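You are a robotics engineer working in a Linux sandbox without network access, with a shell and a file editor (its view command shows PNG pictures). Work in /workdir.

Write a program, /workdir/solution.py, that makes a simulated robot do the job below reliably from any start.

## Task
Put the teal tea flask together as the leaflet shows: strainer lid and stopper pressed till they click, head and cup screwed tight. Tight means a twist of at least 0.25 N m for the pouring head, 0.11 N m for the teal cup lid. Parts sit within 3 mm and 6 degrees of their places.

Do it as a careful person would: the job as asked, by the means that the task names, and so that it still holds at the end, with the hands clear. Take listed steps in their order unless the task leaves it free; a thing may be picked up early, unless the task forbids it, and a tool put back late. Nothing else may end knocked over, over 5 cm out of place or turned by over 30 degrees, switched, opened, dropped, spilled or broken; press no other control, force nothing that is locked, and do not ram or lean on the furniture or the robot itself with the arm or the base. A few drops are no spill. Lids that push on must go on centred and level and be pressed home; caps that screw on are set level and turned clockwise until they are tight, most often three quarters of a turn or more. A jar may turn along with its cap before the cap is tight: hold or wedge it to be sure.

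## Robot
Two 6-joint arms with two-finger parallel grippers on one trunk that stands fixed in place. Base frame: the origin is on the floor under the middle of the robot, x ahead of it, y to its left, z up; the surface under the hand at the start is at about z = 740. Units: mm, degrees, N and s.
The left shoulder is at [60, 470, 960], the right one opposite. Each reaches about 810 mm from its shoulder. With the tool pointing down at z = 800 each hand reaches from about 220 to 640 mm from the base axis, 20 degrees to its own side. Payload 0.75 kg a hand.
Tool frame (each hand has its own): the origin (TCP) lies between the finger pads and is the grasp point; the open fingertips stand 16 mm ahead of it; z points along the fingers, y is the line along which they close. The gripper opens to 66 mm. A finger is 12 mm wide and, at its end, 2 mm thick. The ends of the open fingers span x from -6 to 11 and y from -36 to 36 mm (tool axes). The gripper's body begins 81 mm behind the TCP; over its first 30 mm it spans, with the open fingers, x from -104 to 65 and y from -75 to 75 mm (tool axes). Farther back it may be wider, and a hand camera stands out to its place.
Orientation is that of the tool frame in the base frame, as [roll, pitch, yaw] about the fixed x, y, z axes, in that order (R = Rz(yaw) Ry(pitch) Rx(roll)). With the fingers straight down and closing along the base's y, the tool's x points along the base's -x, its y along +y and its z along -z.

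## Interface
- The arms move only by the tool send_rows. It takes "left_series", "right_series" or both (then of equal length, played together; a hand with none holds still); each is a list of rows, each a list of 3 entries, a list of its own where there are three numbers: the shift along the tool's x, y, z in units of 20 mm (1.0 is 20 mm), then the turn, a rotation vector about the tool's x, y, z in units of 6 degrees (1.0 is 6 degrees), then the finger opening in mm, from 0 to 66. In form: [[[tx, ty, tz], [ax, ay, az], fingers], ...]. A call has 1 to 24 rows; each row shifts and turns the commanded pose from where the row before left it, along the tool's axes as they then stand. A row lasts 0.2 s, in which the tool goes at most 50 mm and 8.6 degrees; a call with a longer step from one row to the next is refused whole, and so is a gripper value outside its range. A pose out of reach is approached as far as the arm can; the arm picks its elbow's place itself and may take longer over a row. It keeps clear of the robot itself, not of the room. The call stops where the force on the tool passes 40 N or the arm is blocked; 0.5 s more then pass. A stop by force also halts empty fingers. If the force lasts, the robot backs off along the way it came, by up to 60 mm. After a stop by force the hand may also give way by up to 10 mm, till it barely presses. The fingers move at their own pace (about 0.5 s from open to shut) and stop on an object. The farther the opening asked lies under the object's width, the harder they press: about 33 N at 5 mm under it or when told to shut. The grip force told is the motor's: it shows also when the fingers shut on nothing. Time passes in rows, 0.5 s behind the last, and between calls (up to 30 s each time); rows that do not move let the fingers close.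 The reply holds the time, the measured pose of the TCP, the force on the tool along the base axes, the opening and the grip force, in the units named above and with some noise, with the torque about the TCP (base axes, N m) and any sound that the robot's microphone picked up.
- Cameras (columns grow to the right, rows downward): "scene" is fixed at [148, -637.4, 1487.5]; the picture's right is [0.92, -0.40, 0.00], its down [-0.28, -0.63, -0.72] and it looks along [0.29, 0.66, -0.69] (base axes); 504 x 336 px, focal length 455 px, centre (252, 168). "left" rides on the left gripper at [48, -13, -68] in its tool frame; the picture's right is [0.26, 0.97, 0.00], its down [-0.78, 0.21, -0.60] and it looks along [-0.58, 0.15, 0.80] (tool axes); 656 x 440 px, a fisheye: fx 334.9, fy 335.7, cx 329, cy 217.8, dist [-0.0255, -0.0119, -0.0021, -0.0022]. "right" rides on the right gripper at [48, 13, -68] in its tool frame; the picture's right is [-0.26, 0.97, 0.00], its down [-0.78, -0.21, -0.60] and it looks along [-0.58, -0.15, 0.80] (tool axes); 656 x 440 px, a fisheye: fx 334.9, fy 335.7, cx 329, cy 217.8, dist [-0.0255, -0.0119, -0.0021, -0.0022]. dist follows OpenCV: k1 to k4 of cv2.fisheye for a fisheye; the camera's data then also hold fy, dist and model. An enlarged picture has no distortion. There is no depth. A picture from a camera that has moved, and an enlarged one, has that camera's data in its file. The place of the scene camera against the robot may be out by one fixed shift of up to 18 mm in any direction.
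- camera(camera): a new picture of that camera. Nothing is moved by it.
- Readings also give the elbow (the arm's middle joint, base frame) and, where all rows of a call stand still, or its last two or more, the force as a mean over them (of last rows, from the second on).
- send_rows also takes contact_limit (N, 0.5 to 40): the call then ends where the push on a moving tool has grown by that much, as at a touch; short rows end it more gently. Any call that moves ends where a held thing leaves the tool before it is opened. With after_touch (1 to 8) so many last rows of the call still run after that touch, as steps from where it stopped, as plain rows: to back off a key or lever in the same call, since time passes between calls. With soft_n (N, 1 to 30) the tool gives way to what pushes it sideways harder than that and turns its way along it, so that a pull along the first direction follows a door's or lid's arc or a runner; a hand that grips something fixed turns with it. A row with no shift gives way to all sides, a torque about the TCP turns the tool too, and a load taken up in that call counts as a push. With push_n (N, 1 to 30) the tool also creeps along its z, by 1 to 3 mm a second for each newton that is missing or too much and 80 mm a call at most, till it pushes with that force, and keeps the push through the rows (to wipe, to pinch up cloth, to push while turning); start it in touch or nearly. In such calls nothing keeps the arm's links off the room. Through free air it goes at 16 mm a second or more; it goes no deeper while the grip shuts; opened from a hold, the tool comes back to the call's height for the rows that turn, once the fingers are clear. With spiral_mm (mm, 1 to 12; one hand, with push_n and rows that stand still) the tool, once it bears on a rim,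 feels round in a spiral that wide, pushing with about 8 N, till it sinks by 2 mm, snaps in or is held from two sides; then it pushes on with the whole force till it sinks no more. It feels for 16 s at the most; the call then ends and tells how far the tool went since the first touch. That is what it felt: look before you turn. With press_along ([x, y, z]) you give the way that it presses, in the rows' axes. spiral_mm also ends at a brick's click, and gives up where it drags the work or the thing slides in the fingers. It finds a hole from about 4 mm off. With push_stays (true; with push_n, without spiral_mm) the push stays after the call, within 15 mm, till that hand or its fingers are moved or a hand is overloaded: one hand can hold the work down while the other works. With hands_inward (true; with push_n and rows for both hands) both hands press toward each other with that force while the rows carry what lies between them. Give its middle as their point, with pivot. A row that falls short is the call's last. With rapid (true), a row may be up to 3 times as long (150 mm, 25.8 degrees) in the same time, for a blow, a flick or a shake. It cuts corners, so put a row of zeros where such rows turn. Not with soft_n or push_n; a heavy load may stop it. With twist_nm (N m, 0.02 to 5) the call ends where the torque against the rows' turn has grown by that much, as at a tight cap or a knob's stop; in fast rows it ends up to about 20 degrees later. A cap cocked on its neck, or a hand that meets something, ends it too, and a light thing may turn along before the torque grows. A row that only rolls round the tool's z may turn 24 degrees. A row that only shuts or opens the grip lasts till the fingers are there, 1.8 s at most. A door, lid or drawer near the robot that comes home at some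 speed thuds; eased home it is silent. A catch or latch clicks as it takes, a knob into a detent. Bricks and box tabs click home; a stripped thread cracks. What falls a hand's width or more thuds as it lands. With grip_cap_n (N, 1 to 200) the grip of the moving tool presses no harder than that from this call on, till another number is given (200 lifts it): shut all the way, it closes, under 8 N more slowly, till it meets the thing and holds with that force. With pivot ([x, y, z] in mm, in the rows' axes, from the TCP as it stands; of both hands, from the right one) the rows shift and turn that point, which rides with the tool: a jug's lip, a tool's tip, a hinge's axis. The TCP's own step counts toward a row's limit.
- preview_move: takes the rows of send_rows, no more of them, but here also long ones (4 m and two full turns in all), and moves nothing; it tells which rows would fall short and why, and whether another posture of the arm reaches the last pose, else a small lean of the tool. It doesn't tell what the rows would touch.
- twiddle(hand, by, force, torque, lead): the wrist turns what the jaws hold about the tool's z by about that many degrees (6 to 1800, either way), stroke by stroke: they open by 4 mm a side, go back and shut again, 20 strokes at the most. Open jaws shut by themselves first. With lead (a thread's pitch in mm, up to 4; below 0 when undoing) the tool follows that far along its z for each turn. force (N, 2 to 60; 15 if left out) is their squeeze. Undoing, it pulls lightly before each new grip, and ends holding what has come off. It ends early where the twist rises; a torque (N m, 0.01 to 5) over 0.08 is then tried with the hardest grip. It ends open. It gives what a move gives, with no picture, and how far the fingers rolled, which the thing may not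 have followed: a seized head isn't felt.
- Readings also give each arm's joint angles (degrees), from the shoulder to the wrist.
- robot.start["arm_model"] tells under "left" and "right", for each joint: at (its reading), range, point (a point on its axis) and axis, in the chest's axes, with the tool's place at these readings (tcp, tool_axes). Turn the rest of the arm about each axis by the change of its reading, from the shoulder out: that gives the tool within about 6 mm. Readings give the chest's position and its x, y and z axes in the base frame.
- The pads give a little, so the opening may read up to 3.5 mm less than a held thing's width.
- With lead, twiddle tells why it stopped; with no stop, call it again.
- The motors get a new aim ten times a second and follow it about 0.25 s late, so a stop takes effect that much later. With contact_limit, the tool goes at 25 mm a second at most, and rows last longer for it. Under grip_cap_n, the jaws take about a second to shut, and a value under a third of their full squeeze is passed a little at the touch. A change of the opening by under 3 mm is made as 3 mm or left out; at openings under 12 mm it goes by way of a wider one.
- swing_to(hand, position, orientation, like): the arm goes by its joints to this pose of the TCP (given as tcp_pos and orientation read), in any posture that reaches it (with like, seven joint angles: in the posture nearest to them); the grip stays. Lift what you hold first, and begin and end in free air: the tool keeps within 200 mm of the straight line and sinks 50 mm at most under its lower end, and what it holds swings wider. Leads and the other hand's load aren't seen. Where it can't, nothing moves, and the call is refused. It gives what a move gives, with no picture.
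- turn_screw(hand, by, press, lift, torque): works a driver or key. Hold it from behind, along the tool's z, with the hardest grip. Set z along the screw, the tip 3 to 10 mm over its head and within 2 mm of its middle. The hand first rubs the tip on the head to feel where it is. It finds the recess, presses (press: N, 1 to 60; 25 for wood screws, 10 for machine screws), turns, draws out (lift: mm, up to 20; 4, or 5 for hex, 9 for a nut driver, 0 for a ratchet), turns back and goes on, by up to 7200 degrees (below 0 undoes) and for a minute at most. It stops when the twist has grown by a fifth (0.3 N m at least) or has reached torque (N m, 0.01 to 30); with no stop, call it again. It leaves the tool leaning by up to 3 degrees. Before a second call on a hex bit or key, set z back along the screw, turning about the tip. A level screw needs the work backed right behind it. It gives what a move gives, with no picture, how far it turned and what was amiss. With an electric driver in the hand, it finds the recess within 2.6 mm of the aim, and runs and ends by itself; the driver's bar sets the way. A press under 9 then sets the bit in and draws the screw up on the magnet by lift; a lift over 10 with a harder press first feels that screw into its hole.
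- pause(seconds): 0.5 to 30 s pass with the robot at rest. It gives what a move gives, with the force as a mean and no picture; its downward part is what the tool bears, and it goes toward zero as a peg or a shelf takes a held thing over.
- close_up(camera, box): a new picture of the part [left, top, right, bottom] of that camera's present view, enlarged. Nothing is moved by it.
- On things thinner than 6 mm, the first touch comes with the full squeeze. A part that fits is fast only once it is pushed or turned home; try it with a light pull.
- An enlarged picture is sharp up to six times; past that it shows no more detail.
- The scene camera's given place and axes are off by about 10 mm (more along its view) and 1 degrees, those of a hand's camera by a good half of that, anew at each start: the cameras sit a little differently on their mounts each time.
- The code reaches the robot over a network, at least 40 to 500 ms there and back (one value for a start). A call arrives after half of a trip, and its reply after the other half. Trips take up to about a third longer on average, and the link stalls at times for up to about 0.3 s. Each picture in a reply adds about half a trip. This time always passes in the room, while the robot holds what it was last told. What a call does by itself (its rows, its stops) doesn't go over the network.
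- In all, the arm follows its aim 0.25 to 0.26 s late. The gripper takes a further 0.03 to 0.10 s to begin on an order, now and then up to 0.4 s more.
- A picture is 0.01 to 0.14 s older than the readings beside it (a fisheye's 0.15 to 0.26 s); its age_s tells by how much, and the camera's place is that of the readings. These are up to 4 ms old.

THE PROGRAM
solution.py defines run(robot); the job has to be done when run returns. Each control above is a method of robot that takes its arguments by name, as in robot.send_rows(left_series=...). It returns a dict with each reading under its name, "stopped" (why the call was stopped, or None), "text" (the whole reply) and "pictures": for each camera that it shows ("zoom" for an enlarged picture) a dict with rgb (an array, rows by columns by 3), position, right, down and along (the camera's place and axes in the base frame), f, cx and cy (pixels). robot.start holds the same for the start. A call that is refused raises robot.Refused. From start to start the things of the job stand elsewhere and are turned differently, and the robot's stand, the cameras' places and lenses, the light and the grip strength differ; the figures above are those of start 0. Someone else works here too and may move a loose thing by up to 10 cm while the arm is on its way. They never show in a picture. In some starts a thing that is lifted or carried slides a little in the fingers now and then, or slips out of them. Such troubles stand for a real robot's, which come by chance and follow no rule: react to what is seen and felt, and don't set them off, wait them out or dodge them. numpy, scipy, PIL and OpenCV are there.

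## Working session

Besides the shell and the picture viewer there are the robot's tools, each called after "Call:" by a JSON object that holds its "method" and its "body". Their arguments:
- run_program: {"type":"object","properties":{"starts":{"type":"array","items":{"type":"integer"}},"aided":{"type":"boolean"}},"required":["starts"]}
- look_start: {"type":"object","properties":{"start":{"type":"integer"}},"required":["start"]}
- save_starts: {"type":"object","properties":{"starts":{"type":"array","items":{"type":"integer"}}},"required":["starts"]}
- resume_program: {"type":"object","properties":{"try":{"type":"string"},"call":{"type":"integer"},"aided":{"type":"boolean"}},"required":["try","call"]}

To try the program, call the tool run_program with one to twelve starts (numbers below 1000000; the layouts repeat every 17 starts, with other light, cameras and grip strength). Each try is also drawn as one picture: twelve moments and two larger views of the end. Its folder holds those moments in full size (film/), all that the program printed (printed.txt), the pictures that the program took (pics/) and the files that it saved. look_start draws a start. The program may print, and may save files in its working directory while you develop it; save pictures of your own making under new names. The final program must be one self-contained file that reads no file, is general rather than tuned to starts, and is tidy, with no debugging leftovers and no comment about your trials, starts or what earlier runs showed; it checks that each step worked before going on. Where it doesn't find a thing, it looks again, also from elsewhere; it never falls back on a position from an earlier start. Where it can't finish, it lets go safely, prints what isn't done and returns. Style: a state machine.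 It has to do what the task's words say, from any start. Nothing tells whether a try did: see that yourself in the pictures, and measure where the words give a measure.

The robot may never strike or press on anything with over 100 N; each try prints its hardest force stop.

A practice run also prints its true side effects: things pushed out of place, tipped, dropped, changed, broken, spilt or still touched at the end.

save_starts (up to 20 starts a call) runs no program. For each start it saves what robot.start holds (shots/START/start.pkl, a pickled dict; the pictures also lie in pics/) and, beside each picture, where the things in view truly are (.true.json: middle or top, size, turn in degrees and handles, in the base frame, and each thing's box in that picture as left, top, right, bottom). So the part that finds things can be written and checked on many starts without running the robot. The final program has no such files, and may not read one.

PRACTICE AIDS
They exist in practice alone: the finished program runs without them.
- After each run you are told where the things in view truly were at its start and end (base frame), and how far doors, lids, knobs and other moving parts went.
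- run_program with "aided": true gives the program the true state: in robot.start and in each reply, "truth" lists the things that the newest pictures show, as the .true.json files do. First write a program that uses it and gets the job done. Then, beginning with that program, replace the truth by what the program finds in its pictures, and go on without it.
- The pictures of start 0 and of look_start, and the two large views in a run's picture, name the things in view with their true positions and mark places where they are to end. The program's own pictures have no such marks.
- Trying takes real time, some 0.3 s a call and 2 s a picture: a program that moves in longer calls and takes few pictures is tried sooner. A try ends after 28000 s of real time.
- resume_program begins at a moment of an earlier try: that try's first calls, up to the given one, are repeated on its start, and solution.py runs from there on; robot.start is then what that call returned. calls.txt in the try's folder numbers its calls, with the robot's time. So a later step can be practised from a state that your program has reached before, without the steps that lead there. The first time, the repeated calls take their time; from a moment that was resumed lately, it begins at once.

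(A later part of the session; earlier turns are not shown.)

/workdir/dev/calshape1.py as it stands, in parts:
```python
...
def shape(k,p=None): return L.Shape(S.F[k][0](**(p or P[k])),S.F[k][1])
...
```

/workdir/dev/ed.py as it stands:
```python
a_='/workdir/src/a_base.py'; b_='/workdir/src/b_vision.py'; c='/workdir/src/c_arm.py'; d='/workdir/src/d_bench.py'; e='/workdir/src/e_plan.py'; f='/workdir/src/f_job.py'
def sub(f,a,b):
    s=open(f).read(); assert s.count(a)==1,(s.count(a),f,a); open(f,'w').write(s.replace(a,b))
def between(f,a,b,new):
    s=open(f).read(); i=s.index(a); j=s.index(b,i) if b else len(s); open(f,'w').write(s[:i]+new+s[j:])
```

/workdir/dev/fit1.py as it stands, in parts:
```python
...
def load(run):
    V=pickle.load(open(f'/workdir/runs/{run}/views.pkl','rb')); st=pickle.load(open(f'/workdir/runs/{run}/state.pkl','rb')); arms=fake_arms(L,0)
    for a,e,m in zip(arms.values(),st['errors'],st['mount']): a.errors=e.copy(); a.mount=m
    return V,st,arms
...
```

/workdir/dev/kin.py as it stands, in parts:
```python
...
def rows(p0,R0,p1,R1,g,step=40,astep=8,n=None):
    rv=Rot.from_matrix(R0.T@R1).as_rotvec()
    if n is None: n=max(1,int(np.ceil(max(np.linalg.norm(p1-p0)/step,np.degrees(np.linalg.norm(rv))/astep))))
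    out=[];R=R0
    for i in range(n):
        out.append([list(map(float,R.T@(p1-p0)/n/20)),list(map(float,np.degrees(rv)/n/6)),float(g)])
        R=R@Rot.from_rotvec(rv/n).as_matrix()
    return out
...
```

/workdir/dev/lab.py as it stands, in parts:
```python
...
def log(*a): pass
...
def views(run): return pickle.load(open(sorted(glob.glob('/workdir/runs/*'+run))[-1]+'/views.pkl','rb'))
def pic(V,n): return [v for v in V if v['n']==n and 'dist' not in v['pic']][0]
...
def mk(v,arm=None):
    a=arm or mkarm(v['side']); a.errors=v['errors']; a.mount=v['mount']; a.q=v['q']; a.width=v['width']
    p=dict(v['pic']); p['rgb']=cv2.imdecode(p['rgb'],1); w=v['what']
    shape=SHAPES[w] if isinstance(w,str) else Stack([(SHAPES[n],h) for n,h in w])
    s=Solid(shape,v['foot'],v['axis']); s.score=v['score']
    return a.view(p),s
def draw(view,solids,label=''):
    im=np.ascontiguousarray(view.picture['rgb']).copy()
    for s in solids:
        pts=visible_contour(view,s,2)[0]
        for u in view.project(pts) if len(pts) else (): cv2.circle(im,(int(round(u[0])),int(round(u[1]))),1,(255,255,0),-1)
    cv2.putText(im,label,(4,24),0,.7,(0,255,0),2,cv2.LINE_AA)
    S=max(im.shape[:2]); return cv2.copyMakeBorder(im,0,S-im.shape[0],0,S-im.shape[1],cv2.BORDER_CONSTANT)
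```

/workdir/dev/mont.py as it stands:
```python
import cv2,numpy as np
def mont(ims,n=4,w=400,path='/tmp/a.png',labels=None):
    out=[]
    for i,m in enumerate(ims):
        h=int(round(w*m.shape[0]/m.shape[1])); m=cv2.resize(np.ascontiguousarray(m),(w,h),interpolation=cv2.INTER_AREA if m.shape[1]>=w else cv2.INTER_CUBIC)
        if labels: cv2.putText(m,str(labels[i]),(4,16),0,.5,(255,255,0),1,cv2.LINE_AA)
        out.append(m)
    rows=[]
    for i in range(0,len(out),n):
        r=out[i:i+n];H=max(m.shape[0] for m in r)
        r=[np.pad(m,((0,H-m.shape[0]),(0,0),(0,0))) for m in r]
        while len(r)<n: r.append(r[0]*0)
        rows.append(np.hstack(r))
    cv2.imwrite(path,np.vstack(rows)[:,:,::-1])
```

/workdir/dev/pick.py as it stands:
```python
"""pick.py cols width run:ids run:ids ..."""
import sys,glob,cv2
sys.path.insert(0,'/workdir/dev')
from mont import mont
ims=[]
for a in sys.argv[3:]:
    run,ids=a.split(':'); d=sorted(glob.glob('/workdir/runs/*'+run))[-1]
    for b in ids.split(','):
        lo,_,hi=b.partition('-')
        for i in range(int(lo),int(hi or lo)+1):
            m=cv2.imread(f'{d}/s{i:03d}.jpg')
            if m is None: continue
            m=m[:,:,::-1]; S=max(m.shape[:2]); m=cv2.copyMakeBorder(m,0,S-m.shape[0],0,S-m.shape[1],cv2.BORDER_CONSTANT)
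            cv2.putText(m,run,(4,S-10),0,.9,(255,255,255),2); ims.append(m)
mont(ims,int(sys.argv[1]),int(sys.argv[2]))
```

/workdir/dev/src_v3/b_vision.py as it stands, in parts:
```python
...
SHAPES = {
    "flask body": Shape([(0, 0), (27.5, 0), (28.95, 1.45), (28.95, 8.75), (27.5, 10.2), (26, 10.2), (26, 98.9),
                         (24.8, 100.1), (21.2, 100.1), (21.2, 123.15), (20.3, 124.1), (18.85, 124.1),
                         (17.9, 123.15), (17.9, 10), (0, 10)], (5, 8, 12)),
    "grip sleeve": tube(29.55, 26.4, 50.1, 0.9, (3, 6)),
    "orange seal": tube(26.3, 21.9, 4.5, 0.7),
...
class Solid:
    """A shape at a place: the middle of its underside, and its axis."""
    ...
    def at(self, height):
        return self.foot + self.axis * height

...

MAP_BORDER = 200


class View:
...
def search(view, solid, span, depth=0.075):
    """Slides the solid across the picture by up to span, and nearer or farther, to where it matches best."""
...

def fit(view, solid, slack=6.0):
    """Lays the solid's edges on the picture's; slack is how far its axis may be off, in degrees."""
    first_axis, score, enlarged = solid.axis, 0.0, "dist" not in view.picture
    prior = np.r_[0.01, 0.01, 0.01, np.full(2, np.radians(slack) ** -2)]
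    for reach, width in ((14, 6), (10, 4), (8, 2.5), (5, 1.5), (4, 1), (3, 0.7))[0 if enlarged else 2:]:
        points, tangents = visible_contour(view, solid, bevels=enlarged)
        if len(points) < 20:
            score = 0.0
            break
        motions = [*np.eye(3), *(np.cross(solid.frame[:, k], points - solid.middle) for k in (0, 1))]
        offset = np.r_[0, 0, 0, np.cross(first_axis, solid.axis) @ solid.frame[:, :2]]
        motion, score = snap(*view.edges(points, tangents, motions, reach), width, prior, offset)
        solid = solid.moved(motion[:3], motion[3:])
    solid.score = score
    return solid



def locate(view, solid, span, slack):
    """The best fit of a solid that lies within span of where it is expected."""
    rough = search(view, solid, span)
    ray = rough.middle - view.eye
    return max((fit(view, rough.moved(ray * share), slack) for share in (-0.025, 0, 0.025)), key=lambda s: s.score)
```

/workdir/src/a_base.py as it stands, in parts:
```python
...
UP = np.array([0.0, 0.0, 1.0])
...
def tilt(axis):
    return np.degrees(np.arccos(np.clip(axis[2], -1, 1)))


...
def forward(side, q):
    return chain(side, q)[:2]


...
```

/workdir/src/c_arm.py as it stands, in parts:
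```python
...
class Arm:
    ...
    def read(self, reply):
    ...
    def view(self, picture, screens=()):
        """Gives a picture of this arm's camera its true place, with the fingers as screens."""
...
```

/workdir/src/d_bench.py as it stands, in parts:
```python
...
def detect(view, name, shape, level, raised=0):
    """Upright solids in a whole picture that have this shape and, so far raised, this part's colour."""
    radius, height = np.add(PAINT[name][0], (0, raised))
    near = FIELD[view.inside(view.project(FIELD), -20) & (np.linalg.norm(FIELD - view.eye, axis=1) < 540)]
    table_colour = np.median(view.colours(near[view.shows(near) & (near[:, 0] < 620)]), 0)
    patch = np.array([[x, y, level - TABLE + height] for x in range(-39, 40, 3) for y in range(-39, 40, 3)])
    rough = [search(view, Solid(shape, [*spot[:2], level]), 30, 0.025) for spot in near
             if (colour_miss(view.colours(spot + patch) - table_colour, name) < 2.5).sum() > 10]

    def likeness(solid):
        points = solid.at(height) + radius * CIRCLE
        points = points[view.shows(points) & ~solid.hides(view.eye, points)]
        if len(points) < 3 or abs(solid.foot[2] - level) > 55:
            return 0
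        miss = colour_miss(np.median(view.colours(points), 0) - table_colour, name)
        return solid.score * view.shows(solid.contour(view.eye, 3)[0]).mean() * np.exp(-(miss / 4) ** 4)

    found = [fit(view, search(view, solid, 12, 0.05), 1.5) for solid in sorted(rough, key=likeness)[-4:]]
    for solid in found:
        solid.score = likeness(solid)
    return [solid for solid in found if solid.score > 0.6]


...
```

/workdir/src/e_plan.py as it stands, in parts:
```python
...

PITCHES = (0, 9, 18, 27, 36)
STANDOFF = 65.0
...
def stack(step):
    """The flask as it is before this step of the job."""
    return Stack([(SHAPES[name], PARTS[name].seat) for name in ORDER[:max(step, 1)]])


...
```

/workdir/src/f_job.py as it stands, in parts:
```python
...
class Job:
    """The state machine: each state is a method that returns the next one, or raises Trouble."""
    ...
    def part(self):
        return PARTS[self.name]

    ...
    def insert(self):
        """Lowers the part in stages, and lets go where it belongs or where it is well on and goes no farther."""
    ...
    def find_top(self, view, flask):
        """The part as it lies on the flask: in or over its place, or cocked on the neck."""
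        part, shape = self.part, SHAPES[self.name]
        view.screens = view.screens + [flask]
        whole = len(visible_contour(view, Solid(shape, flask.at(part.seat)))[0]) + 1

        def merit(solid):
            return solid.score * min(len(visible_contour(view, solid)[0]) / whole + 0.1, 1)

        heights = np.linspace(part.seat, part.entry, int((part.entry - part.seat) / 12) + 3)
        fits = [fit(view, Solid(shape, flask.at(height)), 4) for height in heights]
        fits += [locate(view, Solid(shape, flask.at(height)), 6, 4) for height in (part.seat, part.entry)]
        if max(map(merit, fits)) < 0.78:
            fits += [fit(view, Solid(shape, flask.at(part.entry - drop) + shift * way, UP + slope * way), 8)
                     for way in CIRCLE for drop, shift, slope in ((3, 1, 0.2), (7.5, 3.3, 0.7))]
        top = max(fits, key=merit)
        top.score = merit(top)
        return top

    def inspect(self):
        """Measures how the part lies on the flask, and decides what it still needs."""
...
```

```bash
cd /workdir && python3 dev/pick.py 5 360 026_start7:17-19 026_start9:17-18 026_start12:10 026_start20:25-26 026_start26:24-25 026_start24:8-9 026_start30:2; grep -v settle runs/026_start20/log.txt | awk '/carry ring.\]/{p=1} p' | head -24 | grep -v "pic\|note" | cut -c1-150;  grep -v settle runs/026_start26/log.txt | awk '/carry ring.\]/{p=1} p' | head -24 | grep -v "pic\|note" | cut -c1-150; grep  "lowered\|check\|held" runs/026_start24/log.txt | head -8; grep "inspect \[" runs/026_start12/log.txt | head -2
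```

```text
 417 == ['carry ring']
 417 -- call 136 take
 417    grip carry ring left score 29 yaw -50 pitch 0
 429    loop 108.0 0.37
 442    gripped 54.3 9.8 [ 4.29 -0.85 17.78] [-0.01  0.   -1.  ]
 446 -- call 149 align
 460    held 0.89 [ 4.    0.06 16.56] [-0.  0. -1.] 54.3 moved [ 0.66 -0.29  1.17]
 475    held 0.90 [ 4.    0.06 16.53] [-0.  0. -1.] 54.3 moved [ 0.6   0.23 -0.4 ]
 478    check 0.71 [0.26 0.71 0.2 ] 488
 497 -- call 165 insert
 502    lowered 114.0 [ 0.61 -1.03  3.09] [ 2.75 -4.77  3.02] 54.3
 510    lowered 103.0 [ 1.32 -2.76  9.37] [0.16 0.74 5.71] 54.3
 516 -- call 169 inspect
 528    inspect [279.53  19.14 739.44] 0.72 [-0.04  1.23 15.41] tilt 15.1 0.59 False
 528 TROUBLE the carry ring isn't to be seen on the flask
 460 == ['carry ring']
 460 -- call 139 take
 460    grip carry ring left score 13 yaw 100 pitch 36
 480    loop 112.0 0.21
 499    gripped 53.5 9.9 [ 5.13 -0.29 18.11] [-0.59  0.   -0.81]
 503 -- call 155 align
 520    held 0.95 [ 4.67  0.1  19.98] [-0.65  0.   -0.76] 53.5 moved [ 1.01 -1.44 -1.68]
 533    held 0.94 [ 4.68  0.1  19.94] [-0.65  0.   -0.76] 53.5 moved [ 0.23 -0.32 -0.35]
 535    check 0.63 [ 0.42 -0.6  -0.5 ] 314
 543 -- call 167 insert
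 549    lowered 114.0 [ 1.66 -1.54  7.51] [ 0.64 -1.94  3.3 ] 53.5
 549 TROUBLE the carry ring doesn't go on
 549 -- call 168 recover
 571    held 0.87 [ 5.71  0.08 20.03] [-0.79  0.   -0.61] 53.5 moved [-0.15  0.48 -1.01]
 577 TROUBLE the left hand has fallen short of its place
 203       [pic 3] held 0.92
 203    held 0.92 [  1.76  -0.47 123.05] [ 0.01  0.   -1.  ] 41.8 moved [-0.31  0.07  1.08]
 257       [pic 6] held 0.91
 257    held 0.91 [27.91  0.12 47.6 ] [-0.59  0.   -0.81] 57.5 moved [-0.18  0.2  -0.29]
 270       [pic 8] held 0.94
 270    held 0.94 [27.92  0.11 47.59] [-0.59  0.   -0.81] 57.5 moved [-0.31 -0.24 -0.1 ]
 271       [pic 9] check 0.98
 271    check 0.98 [-0.2   0.23 -0.35] 89
 376    inspect [318.39 -18.67 739.89] 0.85 [ 3.09 -2.34 -8.62] tilt 1.97 0.47 False
 554    inspect [318.06 -19.01 740.08] 0.85 [ 3.47 -2.68 -8.49] tilt 2.28 0.50 False
```

View /tmp/a.png

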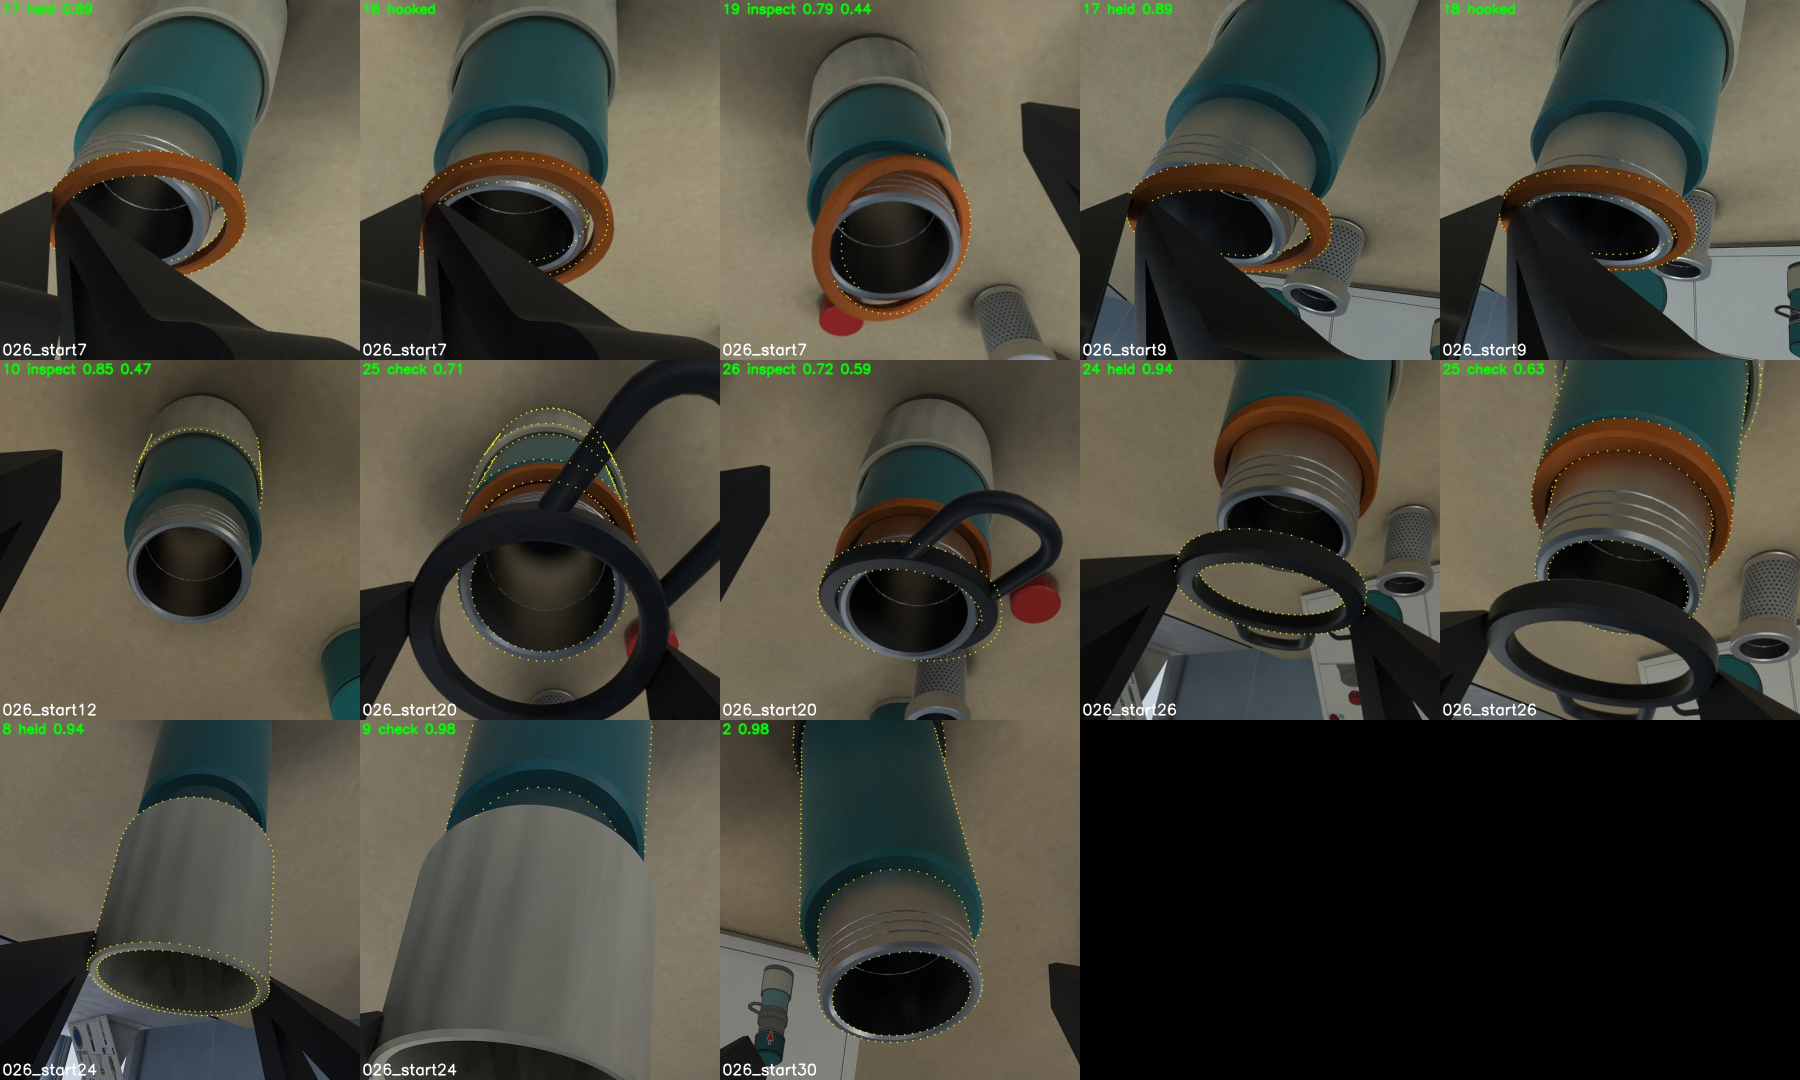

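```bash
cd /workdir && ls runs/026_start9/film runs/026_start30/film | tr '\n' ' '; sed -n '131,142p' runs/026_start9/calls.txt | tr '\n' ';'; sed -n '44,54p' runs/026_start30/calls.txt| tr '\n' ';'; grep -v "settle" runs/026_start30/log.txt | sed -n '4,22p' | cut -c1-330; cat > /tmp/t2.py <<'E'
import sys; sys.path.insert(0,'/workdir/dev')
from lab import *
d=pickle.load(open('/workdir/runs/026_start9/st0134.pkl','rb'))
for a in d['arms']: print(a['side'],a['q'],forward(a['side'],a['q'])[0],a['grip'])
print(d['plain']['station'])
d=pickle.load(open('/workdir/runs/026_start30/st0048.pkl','rb'))
for a in d['arms']: print(a['side'],a['q'],a['aim'],forward(a['side'],a['q'])[0],a['grip'],a['width'])
V=views('026_start30'); fs=[v for v in V if 'dist' in v['pic']]
mont([mk(v)[0].picture['rgb'] for v in (fs[8],fs[12],fs[13],fs[10])],2,656)
E
python3 /tmp/t2.py
```

```text
runs/026_start30/film: 00_0s.png 01_23s.png 02_40s.png 03_73s.png 04_92s.png 05_116s.png 06_140s.png 07_170s.png 08_205s.png 09_254s.png 10_302s.png 11_354s.png  runs/026_start9/film: 00_0s.png 01_25s.png 02_55s.png 03_82s.png 04_109s.png 05_136s.png 06_183s.png 07_232s.png 08_291s.png 09_367s.png 10_486s.png 11_587s.png 131 231.8 s send_rows;132 232.0 s close_up;133 233.2 s send_rows;134 235.1 s send_rows;135 237.0 s send_rows;136 239.6 s swing_to;137 240.5 s send_rows;138 242.5 s swing_to;139 244.0 s send_rows;140 245.1 s send_rows;141 245.3 s close_up;142 250.0 s send_rows;44 80.7 s send_rows;45 80.8 s close_up;46 83.6 s send_rows;47 85.1 s send_rows;48 87.9 s send_rows;49 88.9 s send_rows;50 89.7 s send_rows;51 91.5 s send_rows;52 92.6 s send_rows;53 94.6 s swing_to;54 95.4 s send_rows; 108 -- call 38 plan
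 173 station [400. -40. 740.] -41.99 [array([-0.52,  0.21, -0.19,  1.17, -0.76, -4.65,  0.01, -0.04,  0.03,  0.04,  0.19]), array([-0.75,  0.04,  0.13,  1.21,  0.49, -5.11, -0.06,  0.01, -0.01, -0.08,  0.18])]
 173 -- call 38 take
 173    grip flask body right score 23 yaw 50 pitch 27
 189       [pic 1] 0.95
 189    note flask body score 0.95 [-0.37 -0.35 -0.28 -0.82 -0.24] [495.26  -5.55 738.58] 0.59
 194       [pic 2] 0.98
 198    gripped 41.5 33.2 [ 52.85   0.43 115.75] [-0.45  0.   -0.89]
 201    STOP right stopped in row 9 (right hand): the held thing left the tool; the commanded pose is now the measured one [-0.68 -0.13 -3.78] 0.0
 201 TROUBLE the right arm was stopped in row 9 (right hand): the held thing left the tool; the commanded pose is now the measured one
 201 -- call 48 recover
 204 TROUBLE the right hand has fallen short of its place
 204 -- call 51 recover
 207 -- call 53 survey
 274 survey {'strainer lid': (5, 441.0, -179.0), 'leaf basket': (4, 522.0, -263.0), 'grip sleeve': (4, 499.0, 219.0), 'orange seal': (4, 381.0, 137.0), 'cup lid': (2, 258.0, -245.0), 'carry ring': (2, 361.0, 219.0), 'pouring head': (3, 269.0, 18.0)}
 335 survey {'orange seal': (8, 381.0, 136.0), 'strainer lid': (7, 441.0, -181.0), 'red stopper': (6, 521.0, -231.0), 'grip sleeve': (7, 499.0, 218.0), 'carry ring': (5, 361.0, 218.0), 'cup lid': (4, 257.0, -246.0), 'pouring head': (6, 269.0, 17.0)}
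 335 TROUBLE not found: flask body, leaf basket
 335 -- call 103 recover
 335 -- call 103 survey
left [-55.16  52.71  40.94 -10.59  49.48   0.4 ] [ 433.87 -116.03  917.46] 20.4
right [ 11.12 -23.43 119.04  -3.58  84.75   9.3 ] [ 291.16 -437.22 1030.19] 66.0
[459.78 -98.13 739.27]
left [ -9.81 -23.82 119.06  -0.11  84.45  -9.4 ] [ -9.75 -25.09 119.19   0.18  84.22  -9.67] [ 290.06  429.8  1031.3 ] 66.0 66.0
right [47.1  40.26 56.53  0.8  55.38  0.7 ] [47.1  40.26 56.53  0.8  55.38  0.7 ] [487.79  -6.21 937.84] 0.0 0.0
```

View /workdir/runs/026_start30/film.png

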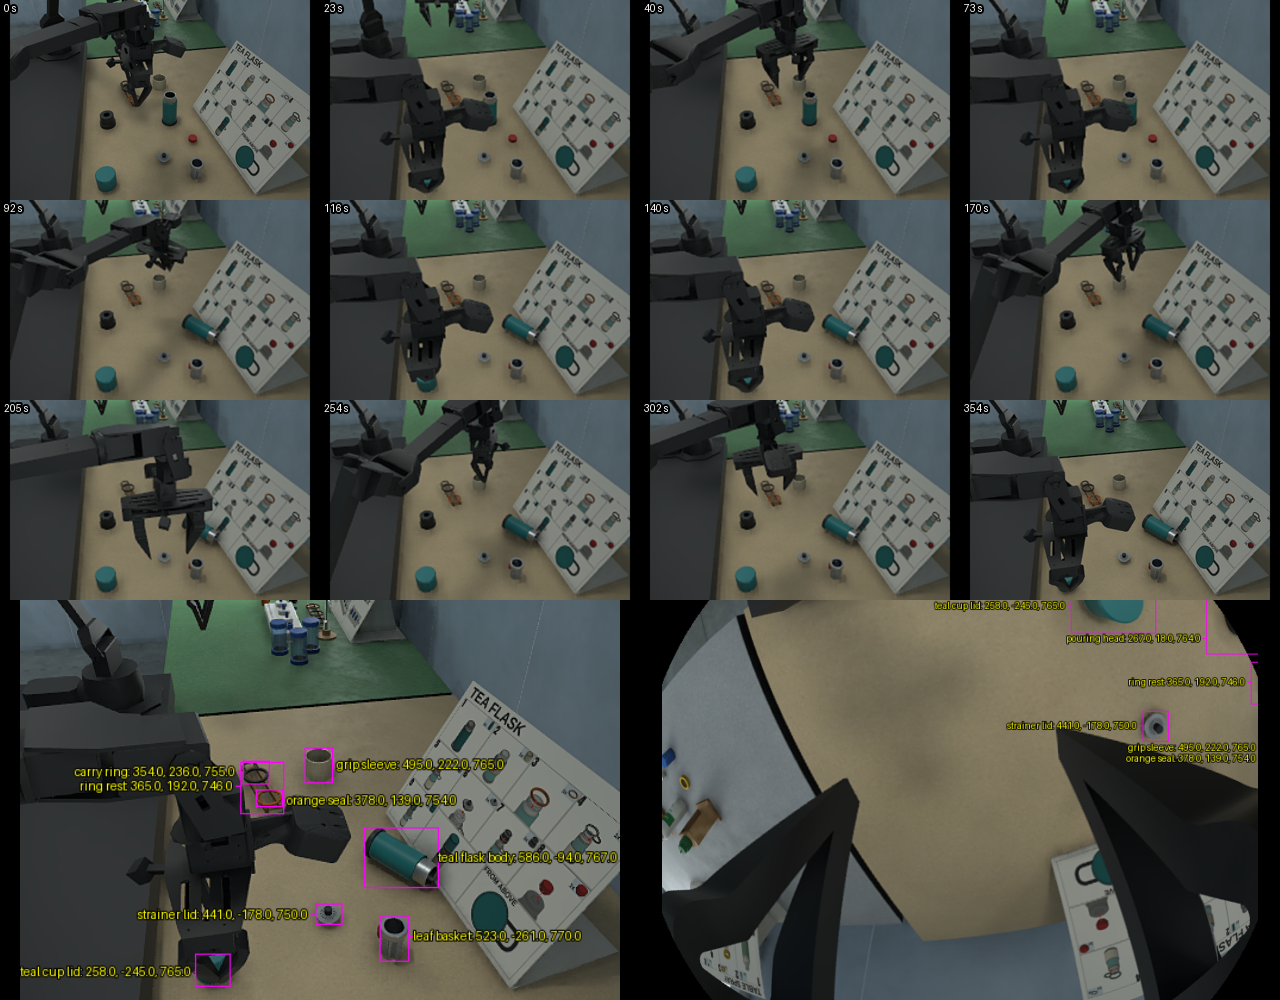

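```bash
cd /workdir && cat > solution.py <<'E'
import numpy as np, cv2
def run(robot):
    ims=[robot.camera(camera="left")["pictures"]["left"]["rgb"], robot.close_up(camera="scene",box=[230,130,400,300])["pictures"]["zoom"]["rgb"]]
    r=robot.pause(seconds=1); print(r["left_gripper_width"], r["left_grasp_force"], r["left_contact_force"])
    cv2.imwrite("look.jpg", np.hstack([cv2.resize(i,(int(i.shape[1]*440/i.shape[0]),440)) for i in ims])[:,:,::-1])
E
```

```text
(no output)
```

Call:
{"method": "resume_program", "body": {"try": "026_start9", "call": 134}}

```text
start 9: the program ran to its end; ended at 237 s after 3 calls; force stops 0; side effects: tf body is still touched; tf seal is still touched; picture: runs/027_start9/film.png
truly, at the start (base frame, mm): teal flask body middle [453.0, -16.0, 802.0], turned -51.0 degrees; grip sleeve middle [306.0, 237.0, 765.0], turned -168.0 degrees; orange seal middle [525.0, 195.0, 754.0], turned -68.0 degrees; carry ring middle [488.0, 287.0, 755.0], turned 112.0 degrees; leaf basket middle [615.0, -141.0, 770.0], turned 141.0 degrees; strainer lid middle [377.0, 79.0, 750.0], turned 108.0 degrees; pouring head middle [320.0, -311.0, 764.0], turned -46.0 degrees; red stopper middle [547.0, 81.0, 749.0], turned 174.0 degrees; teal cup lid middle [332.0, 0.0, 765.0], turned -96.0 degrees; ring rest middle [505.0, 246.0, 746.0], turned -68.0 degrees
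truly, at the end (base frame, mm): teal flask body middle [461.0, -102.0, 837.0], turned -59.0 degrees; grip sleeve middle [460.0, -103.0, 810.0], turned -23.0 degrees; orange seal middle [462.0, -100.0, 897.0], turned -84.0 degrees; carry ring middle [488.0, 287.0, 755.0], turned 112.0 degrees; leaf basket middle [615.0, -141.0, 770.0], turned 141.0 degrees; strainer lid middle [377.0, 79.0, 750.0], turned 108.0 degrees; pouring head middle [320.0, -311.0, 764.0], turned -46.0 degrees; red stopper middle [547.0, 81.0, 749.0], turned 174.0 degrees; teal cup lid middle [332.0, 0.0, 765.0], turned -96.0 degrees; leaflet middle [780.0, -107.0, 873.0], turned -90.0 degrees; ring rest middle [504.0, 246.0, 746.0], turned -68.0 degrees
20.3 0.4 [0.7, 0.6, -5.7]
```

View /workdir/runs/027_start9/look.jpg

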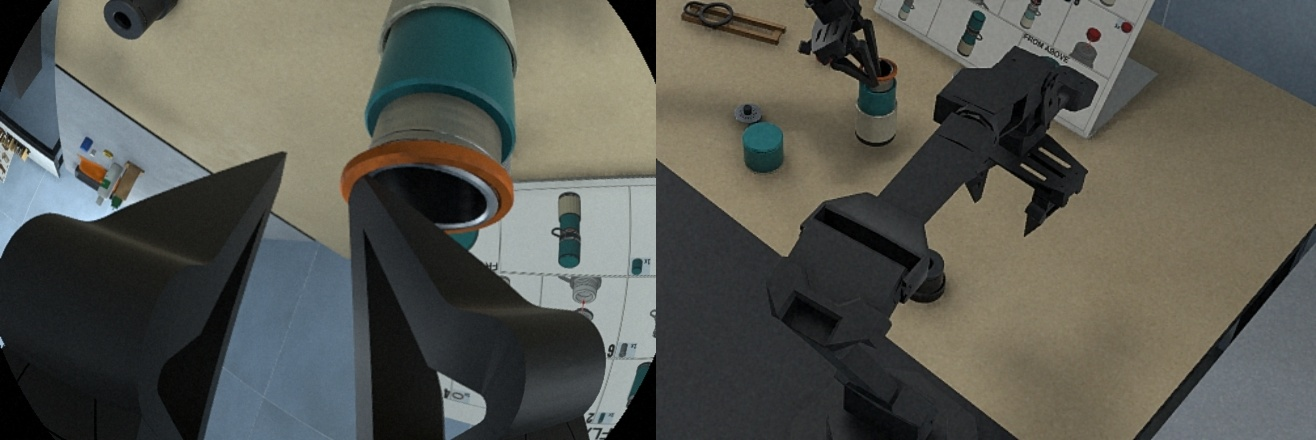

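```bash
cd /workdir; python3 - <<'E'
import sys; sys.path.insert(0,'/workdir/dev')
from ed import *
sub(b_,'''def fit(view, solid, slack=6.0):
    """Lays the solid's edges on the picture's; slack is how far its axis may be off, in degrees."""''','''def fit(view, solid, slack, farthest=14):
    """Lays the solid's edges on the picture's, from so many pixels off; its axis may be off by slack degrees."""''')
sub(b_,'''    for reach, width in ((14, 6), (10, 4), (8, 2.5), (5, 1.5), (4, 1), (3, 0.7))[0 if enlarged else 2:]:
''','''    for reach, width in (stage for stage in FIT_STAGES if stage[0] <= farthest):
''')
sub(b_,'MAP_BORDER = 200\n','MAP_BORDER = 200\nFIT_STAGES = ((14, 6), (10, 4), (8, 2.5), (5, 1.5), (4, 1), (3, 0.7))    # reach and softness in pixels\n')
sub(b_,'    return solid\n\n\n\ndef locate','    return solid\n\n\ndef locate')
sub(d,'fit(view, search(view, solid, 12, 0.05), 1.5)','fit(view, search(view, solid, 12, 0.05), 1.5, 8)')
between(f,'        heights = np.linspace(part.seat','        top = max(fits, key=merit)','''        heights = np.linspace(part.seat, part.entry, int((part.entry - part.seat) / 12) + 3)
        fits = [fit(view, Solid(shape, flask.at(part.seat + rise)), 2, 5) for rise in (-1.5, 0, 1.5, 3, 4.5, 6)]
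        fits += [fit(view, Solid(shape, flask.at(height)), 4) for height in heights]
        if max(map(merit, fits)) < 0.75:
            fits += [locate(view, Solid(shape, flask.at(part.entry)), 8, 4)]
            fits += [fit(view, Solid(shape, flask.at(part.entry - drop) + shift * way, UP + slope * way), 8)
                     for way in CIRCLE for drop, shift, slope in COCKED]
''')
sub(e,'PITCHES = (','''# Ways in which a part may lie cocked on the neck: how much lower, how far aside and how steeply.
COCKED = ((1, 0.5, 0.12), (4.5, 1, 0.27), (6, 2, 0.47), (7.5, 3.3, 0.7))
PITCHES = (''')
E
cat > dev/insp1.py <<'E'
import sys,re; sys.path.insert(0,'/workdir/dev')
from lab import *
ims=[]; rows={}
for run in sys.argv[1:]:
  for dd in sorted(glob.glob('/workdir/runs/'+run)):
    V=pickle.load(open(dd+'/views.pkl','rb')); T=open(dd+'/log.txt').read()
    seen=set()
    for n,foot in re.findall(r'\[pic (\d+)\] inspect.*\n.*inspect \[(.*?)\]',T):
        v=pic(V,int(n)); view,old=mk(v); j=Job.__new__(Job); j.step=v['step']; j.errands=[]
        if (j.step in seen and old.score<.62): continue
        seen.add(j.step)
        flask=Solid(stack(j.step),[*np.array(foot.split(),float)[:2].round(),740]); top=Solid(SHAPES[j.name],flask.at(j.part.seat)); fingers=view.screens
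        for _ in range(2):
            view.screens=fingers+[top]; flask=locate(view,flask,6,.5); view.screens=fingers; top=j.find_top(view,flask)
        off=top.foot-flask.at(j.part.seat); rows.setdefault(j.name,[]).append((flask.score,top.score,off[2],np.hypot(*off[:2]),tilt(top.axis)))
        if top.score<.75 or tilt(top.axis)>2.5 or np.hypot(*off[:2])>1.8:
            print(dd.split('/')[-1],n,j.name,'%.2f %.2f'%(flask.score,top.score),off,tilt(top.axis).round(1)); ims.append(draw(view,[top],'%s %.2f'%(dd[-7:],top.score)))
for k,r in rows.items(): r=np.array(r); print(k,len(r),'flask',r[:,0].min().round(2),'top',np.sort(r[:,1])[:3],'proud',np.sort(r[:,2]).round(1))
if ims: mont(ims,min(5,len(ims)),340)
E
python3 dev/insp1.py '026_*' 
```

```text
026_start20 26 carry ring 0.72 0.90 [ 0.19 -0.08 12.05] 17.2
026_start7 19 orange seal 0.87 0.87 [-1.27  0.62 18.01] 28.5
026_start9 19 orange seal 0.01 0.03 [-17.24  -0.89  28.15] 0.3
grip sleeve 11 flask 0.9 top [0.85 0.88 0.89] proud [-0.3 -0.3 -0.3 -0.3 -0.3 -0.2 -0.1 -0.1 -0.1 -0.1  0. ]
orange seal 10 flask 0.01 top [0.03 0.87 0.88] proud [-0.6 -0.6 -0.5 -0.4 -0.4 -0.4 -0.3  0.3 18.  28.2]
carry ring 7 flask 0.72 top [0.81 0.81 0.82] proud [-0.2  0.   0.   0.1  0.1  0.5 12.1]
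leaf basket 6 flask 0.8 top [0.87 0.89 0.9 ] proud [-0.2  0.   0.2  0.3  0.3  0.8]
strainer lid 12 flask 0.66 top [0.86 0.88 0.89] proud [-0.4  0.1  0.3  0.5  0.5  0.5  1.   1.5  1.5  1.7  1.7  1.7]
pouring head 12 flask 0.82 top [0.86 0.86 0.87] proud [-1.2 -0.7 -0.1 -0.1 -0.1  0.1  4.2  5.   5.1  5.6  6.   6. ]
red stopper 12 flask 0.82 top [0.92 0.93 0.93] proud [0.7 0.7 0.8 0.8 0.9 1.1 1.9 1.9 1.9 2.1 2.1 2.4]
cup lid 12 flask 0.82 top [0.87 0.88 0.88] proud [-0.9 -0.6 -0.6  0.1  0.1  0.2  4.1  4.5  4.6  4.6  4.6  4.8]
```

```bash
cd /workdir && wc -l src/* && cat src/a_base.py
```

```text
  119 src/a_base.py
  294 src/b_vision.py
  256 src/c_arm.py
  135 src/d_bench.py
  134 src/e_plan.py
  551 src/f_job.py
   13 src/y_run.py
 1502 total
"""Puts the tea flask together with two arms, guided by the two hand cameras.

Units are mm, degrees and N. Positions are in the base frame unless named otherwise.
"""
from collections import namedtuple

import cv2
import numpy as np
from scipy.ndimage import gaussian_filter1d
from scipy.spatial import ConvexHull
from scipy.spatial.transform import Rotation

TABLE = 740.0
UP = np.array([0.0, 0.0, 1.0])
CIRCLE = np.array([[np.cos(a), np.sin(a), 0] for a in np.radians(np.arange(0, 360, 20))])


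class Trouble(Exception):
    """A step has not worked; the state machine decides what comes next."""


class Stopped(Trouble):
    """The robot has cut a move short."""


# ---------------------------------------------------------------- kinematics

SIGN = {"left": 1, "right": -1}
SHOULDER = {side: np.array([60.0, 470.0 * sign, 960.0]) for side, sign in SIGN.items()}
FLANGE = np.array([[0.0, 0, 1], [0, 1, 0], [-1, 0, 0]])
JOINT_LOW = np.array([-170, -98, 22, -170, -100, -168])
JOINT_HIGH = np.array([170, 66, 165, 170, 120, 168])


def unit(v):
    return v / np.linalg.norm(v, axis=-1, keepdims=True)


def turn(vector):
    return Rotation.from_rotvec(vector).as_matrix()


def spin(axis, degrees):
    """Rotation about the x (0), y (1) or z (2) axis."""
    c, s = np.cos(np.radians(degrees)), np.sin(np.radians(degrees))
    i, j = (axis + 1) % 3, (axis + 2) % 3
    matrix = np.eye(3)
    matrix[i, i], matrix[j, j], matrix[i, j], matrix[j, i] = c, c, -s, s
    return matrix


def heading(v):
    return np.degrees(np.arctan2(v[1], v[0]))


def wrap(degrees):
    return (degrees + 180) % 360 - 180


def tilt(axis):
    return np.degrees(np.arccos(np.clip(axis[2], -1, 1)))


def toward(axis):
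    """The least rotation that takes the upright to this axis."""
    return turn(np.cross(UP, axis) / np.sinc(tilt(axis) / 180))


def leaning(yaw, pitch):
    """Tool axes with the fingers down and then swung by pitch toward the heading yaw."""
    return spin(2, yaw) @ spin(1, -pitch) @ np.diag([-1.0, 1, -1])


def chain(side, q):
    """The TCP, the tool's axes, and a point and the axis of each joint."""
    shoulder = SHOULDER[side]
    waist = spin(2, q[0])
    upper = waist @ spin(1, q[1])
    fore = upper @ spin(1, q[2] - 90)
    rolled = fore @ spin(0, q[3])
    hand = rolled @ spin(1, q[4])
    elbow = shoulder + upper @ [60, 0, 300]
    wrist = elbow + 300 * fore[:, 0]
    points = np.array([shoulder, shoulder, elbow, wrist, wrist, wrist])
    axes = np.array([UP, waist[:, 1], waist[:, 1], fore[:, 0], rolled[:, 1], hand[:, 0]])
    return wrist + 200 * hand[:, 0], hand @ spin(0, q[5]) @ FLANGE, points, axes


def forward(side, q):
    return chain(side, q)[:2]


def jacobian(side, q, point=None):
    """How a point that rides with the tool moves, in mm for each radian of the joints."""
    tcp, _, points, axes = chain(side, q)
    return np.cross(axes, (tcp if point is None else point) - points).T


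def inverse(side, p, R, roll):
    """Joint angles with the elbow up and the forearm nearest to this roll, or None out of reach."""
    wrist = p - 200 * R[:, 2] - SHOULDER[side]
    out, distance, upper = np.hypot(*wrist[:2]), np.linalg.norm(wrist), np.hypot(60, 300)
    cosine = (upper ** 2 + distance ** 2 - 300 ** 2) / (2 * upper * distance)
    if abs(cosine) > 1:
        return None
    rise = np.arctan2(wrist[2], out) + np.arccos(cosine)
    q0, q1 = heading(wrist), np.degrees(np.arctan2(300, 60) - rise)
    q2 = 90 - q1 - heading([out - upper * np.cos(rise), wrist[2] - upper * np.sin(rise)])
    M = (spin(2, q0) @ spin(1, q1 + q2 - 90)).T @ R @ FLANGE.T
    q3, q4, q5 = heading([-M[2, 0], M[1, 0]]), tilt(M[::-1, 0]), heading([M[0, 2], M[0, 1]])
    if abs(wrap(q3 - roll)) > 90:
        q3, q4, q5 = wrap(q3 + 180), -q4, wrap(q5 + 180)
    return np.array([q0, q1, q2, q3, q4, q5])


def gravity_levers(side, q):
    """Level distance in metres by which the TCP overhangs each joint."""
    return -jacobian(side, q)[2] / 1000
```

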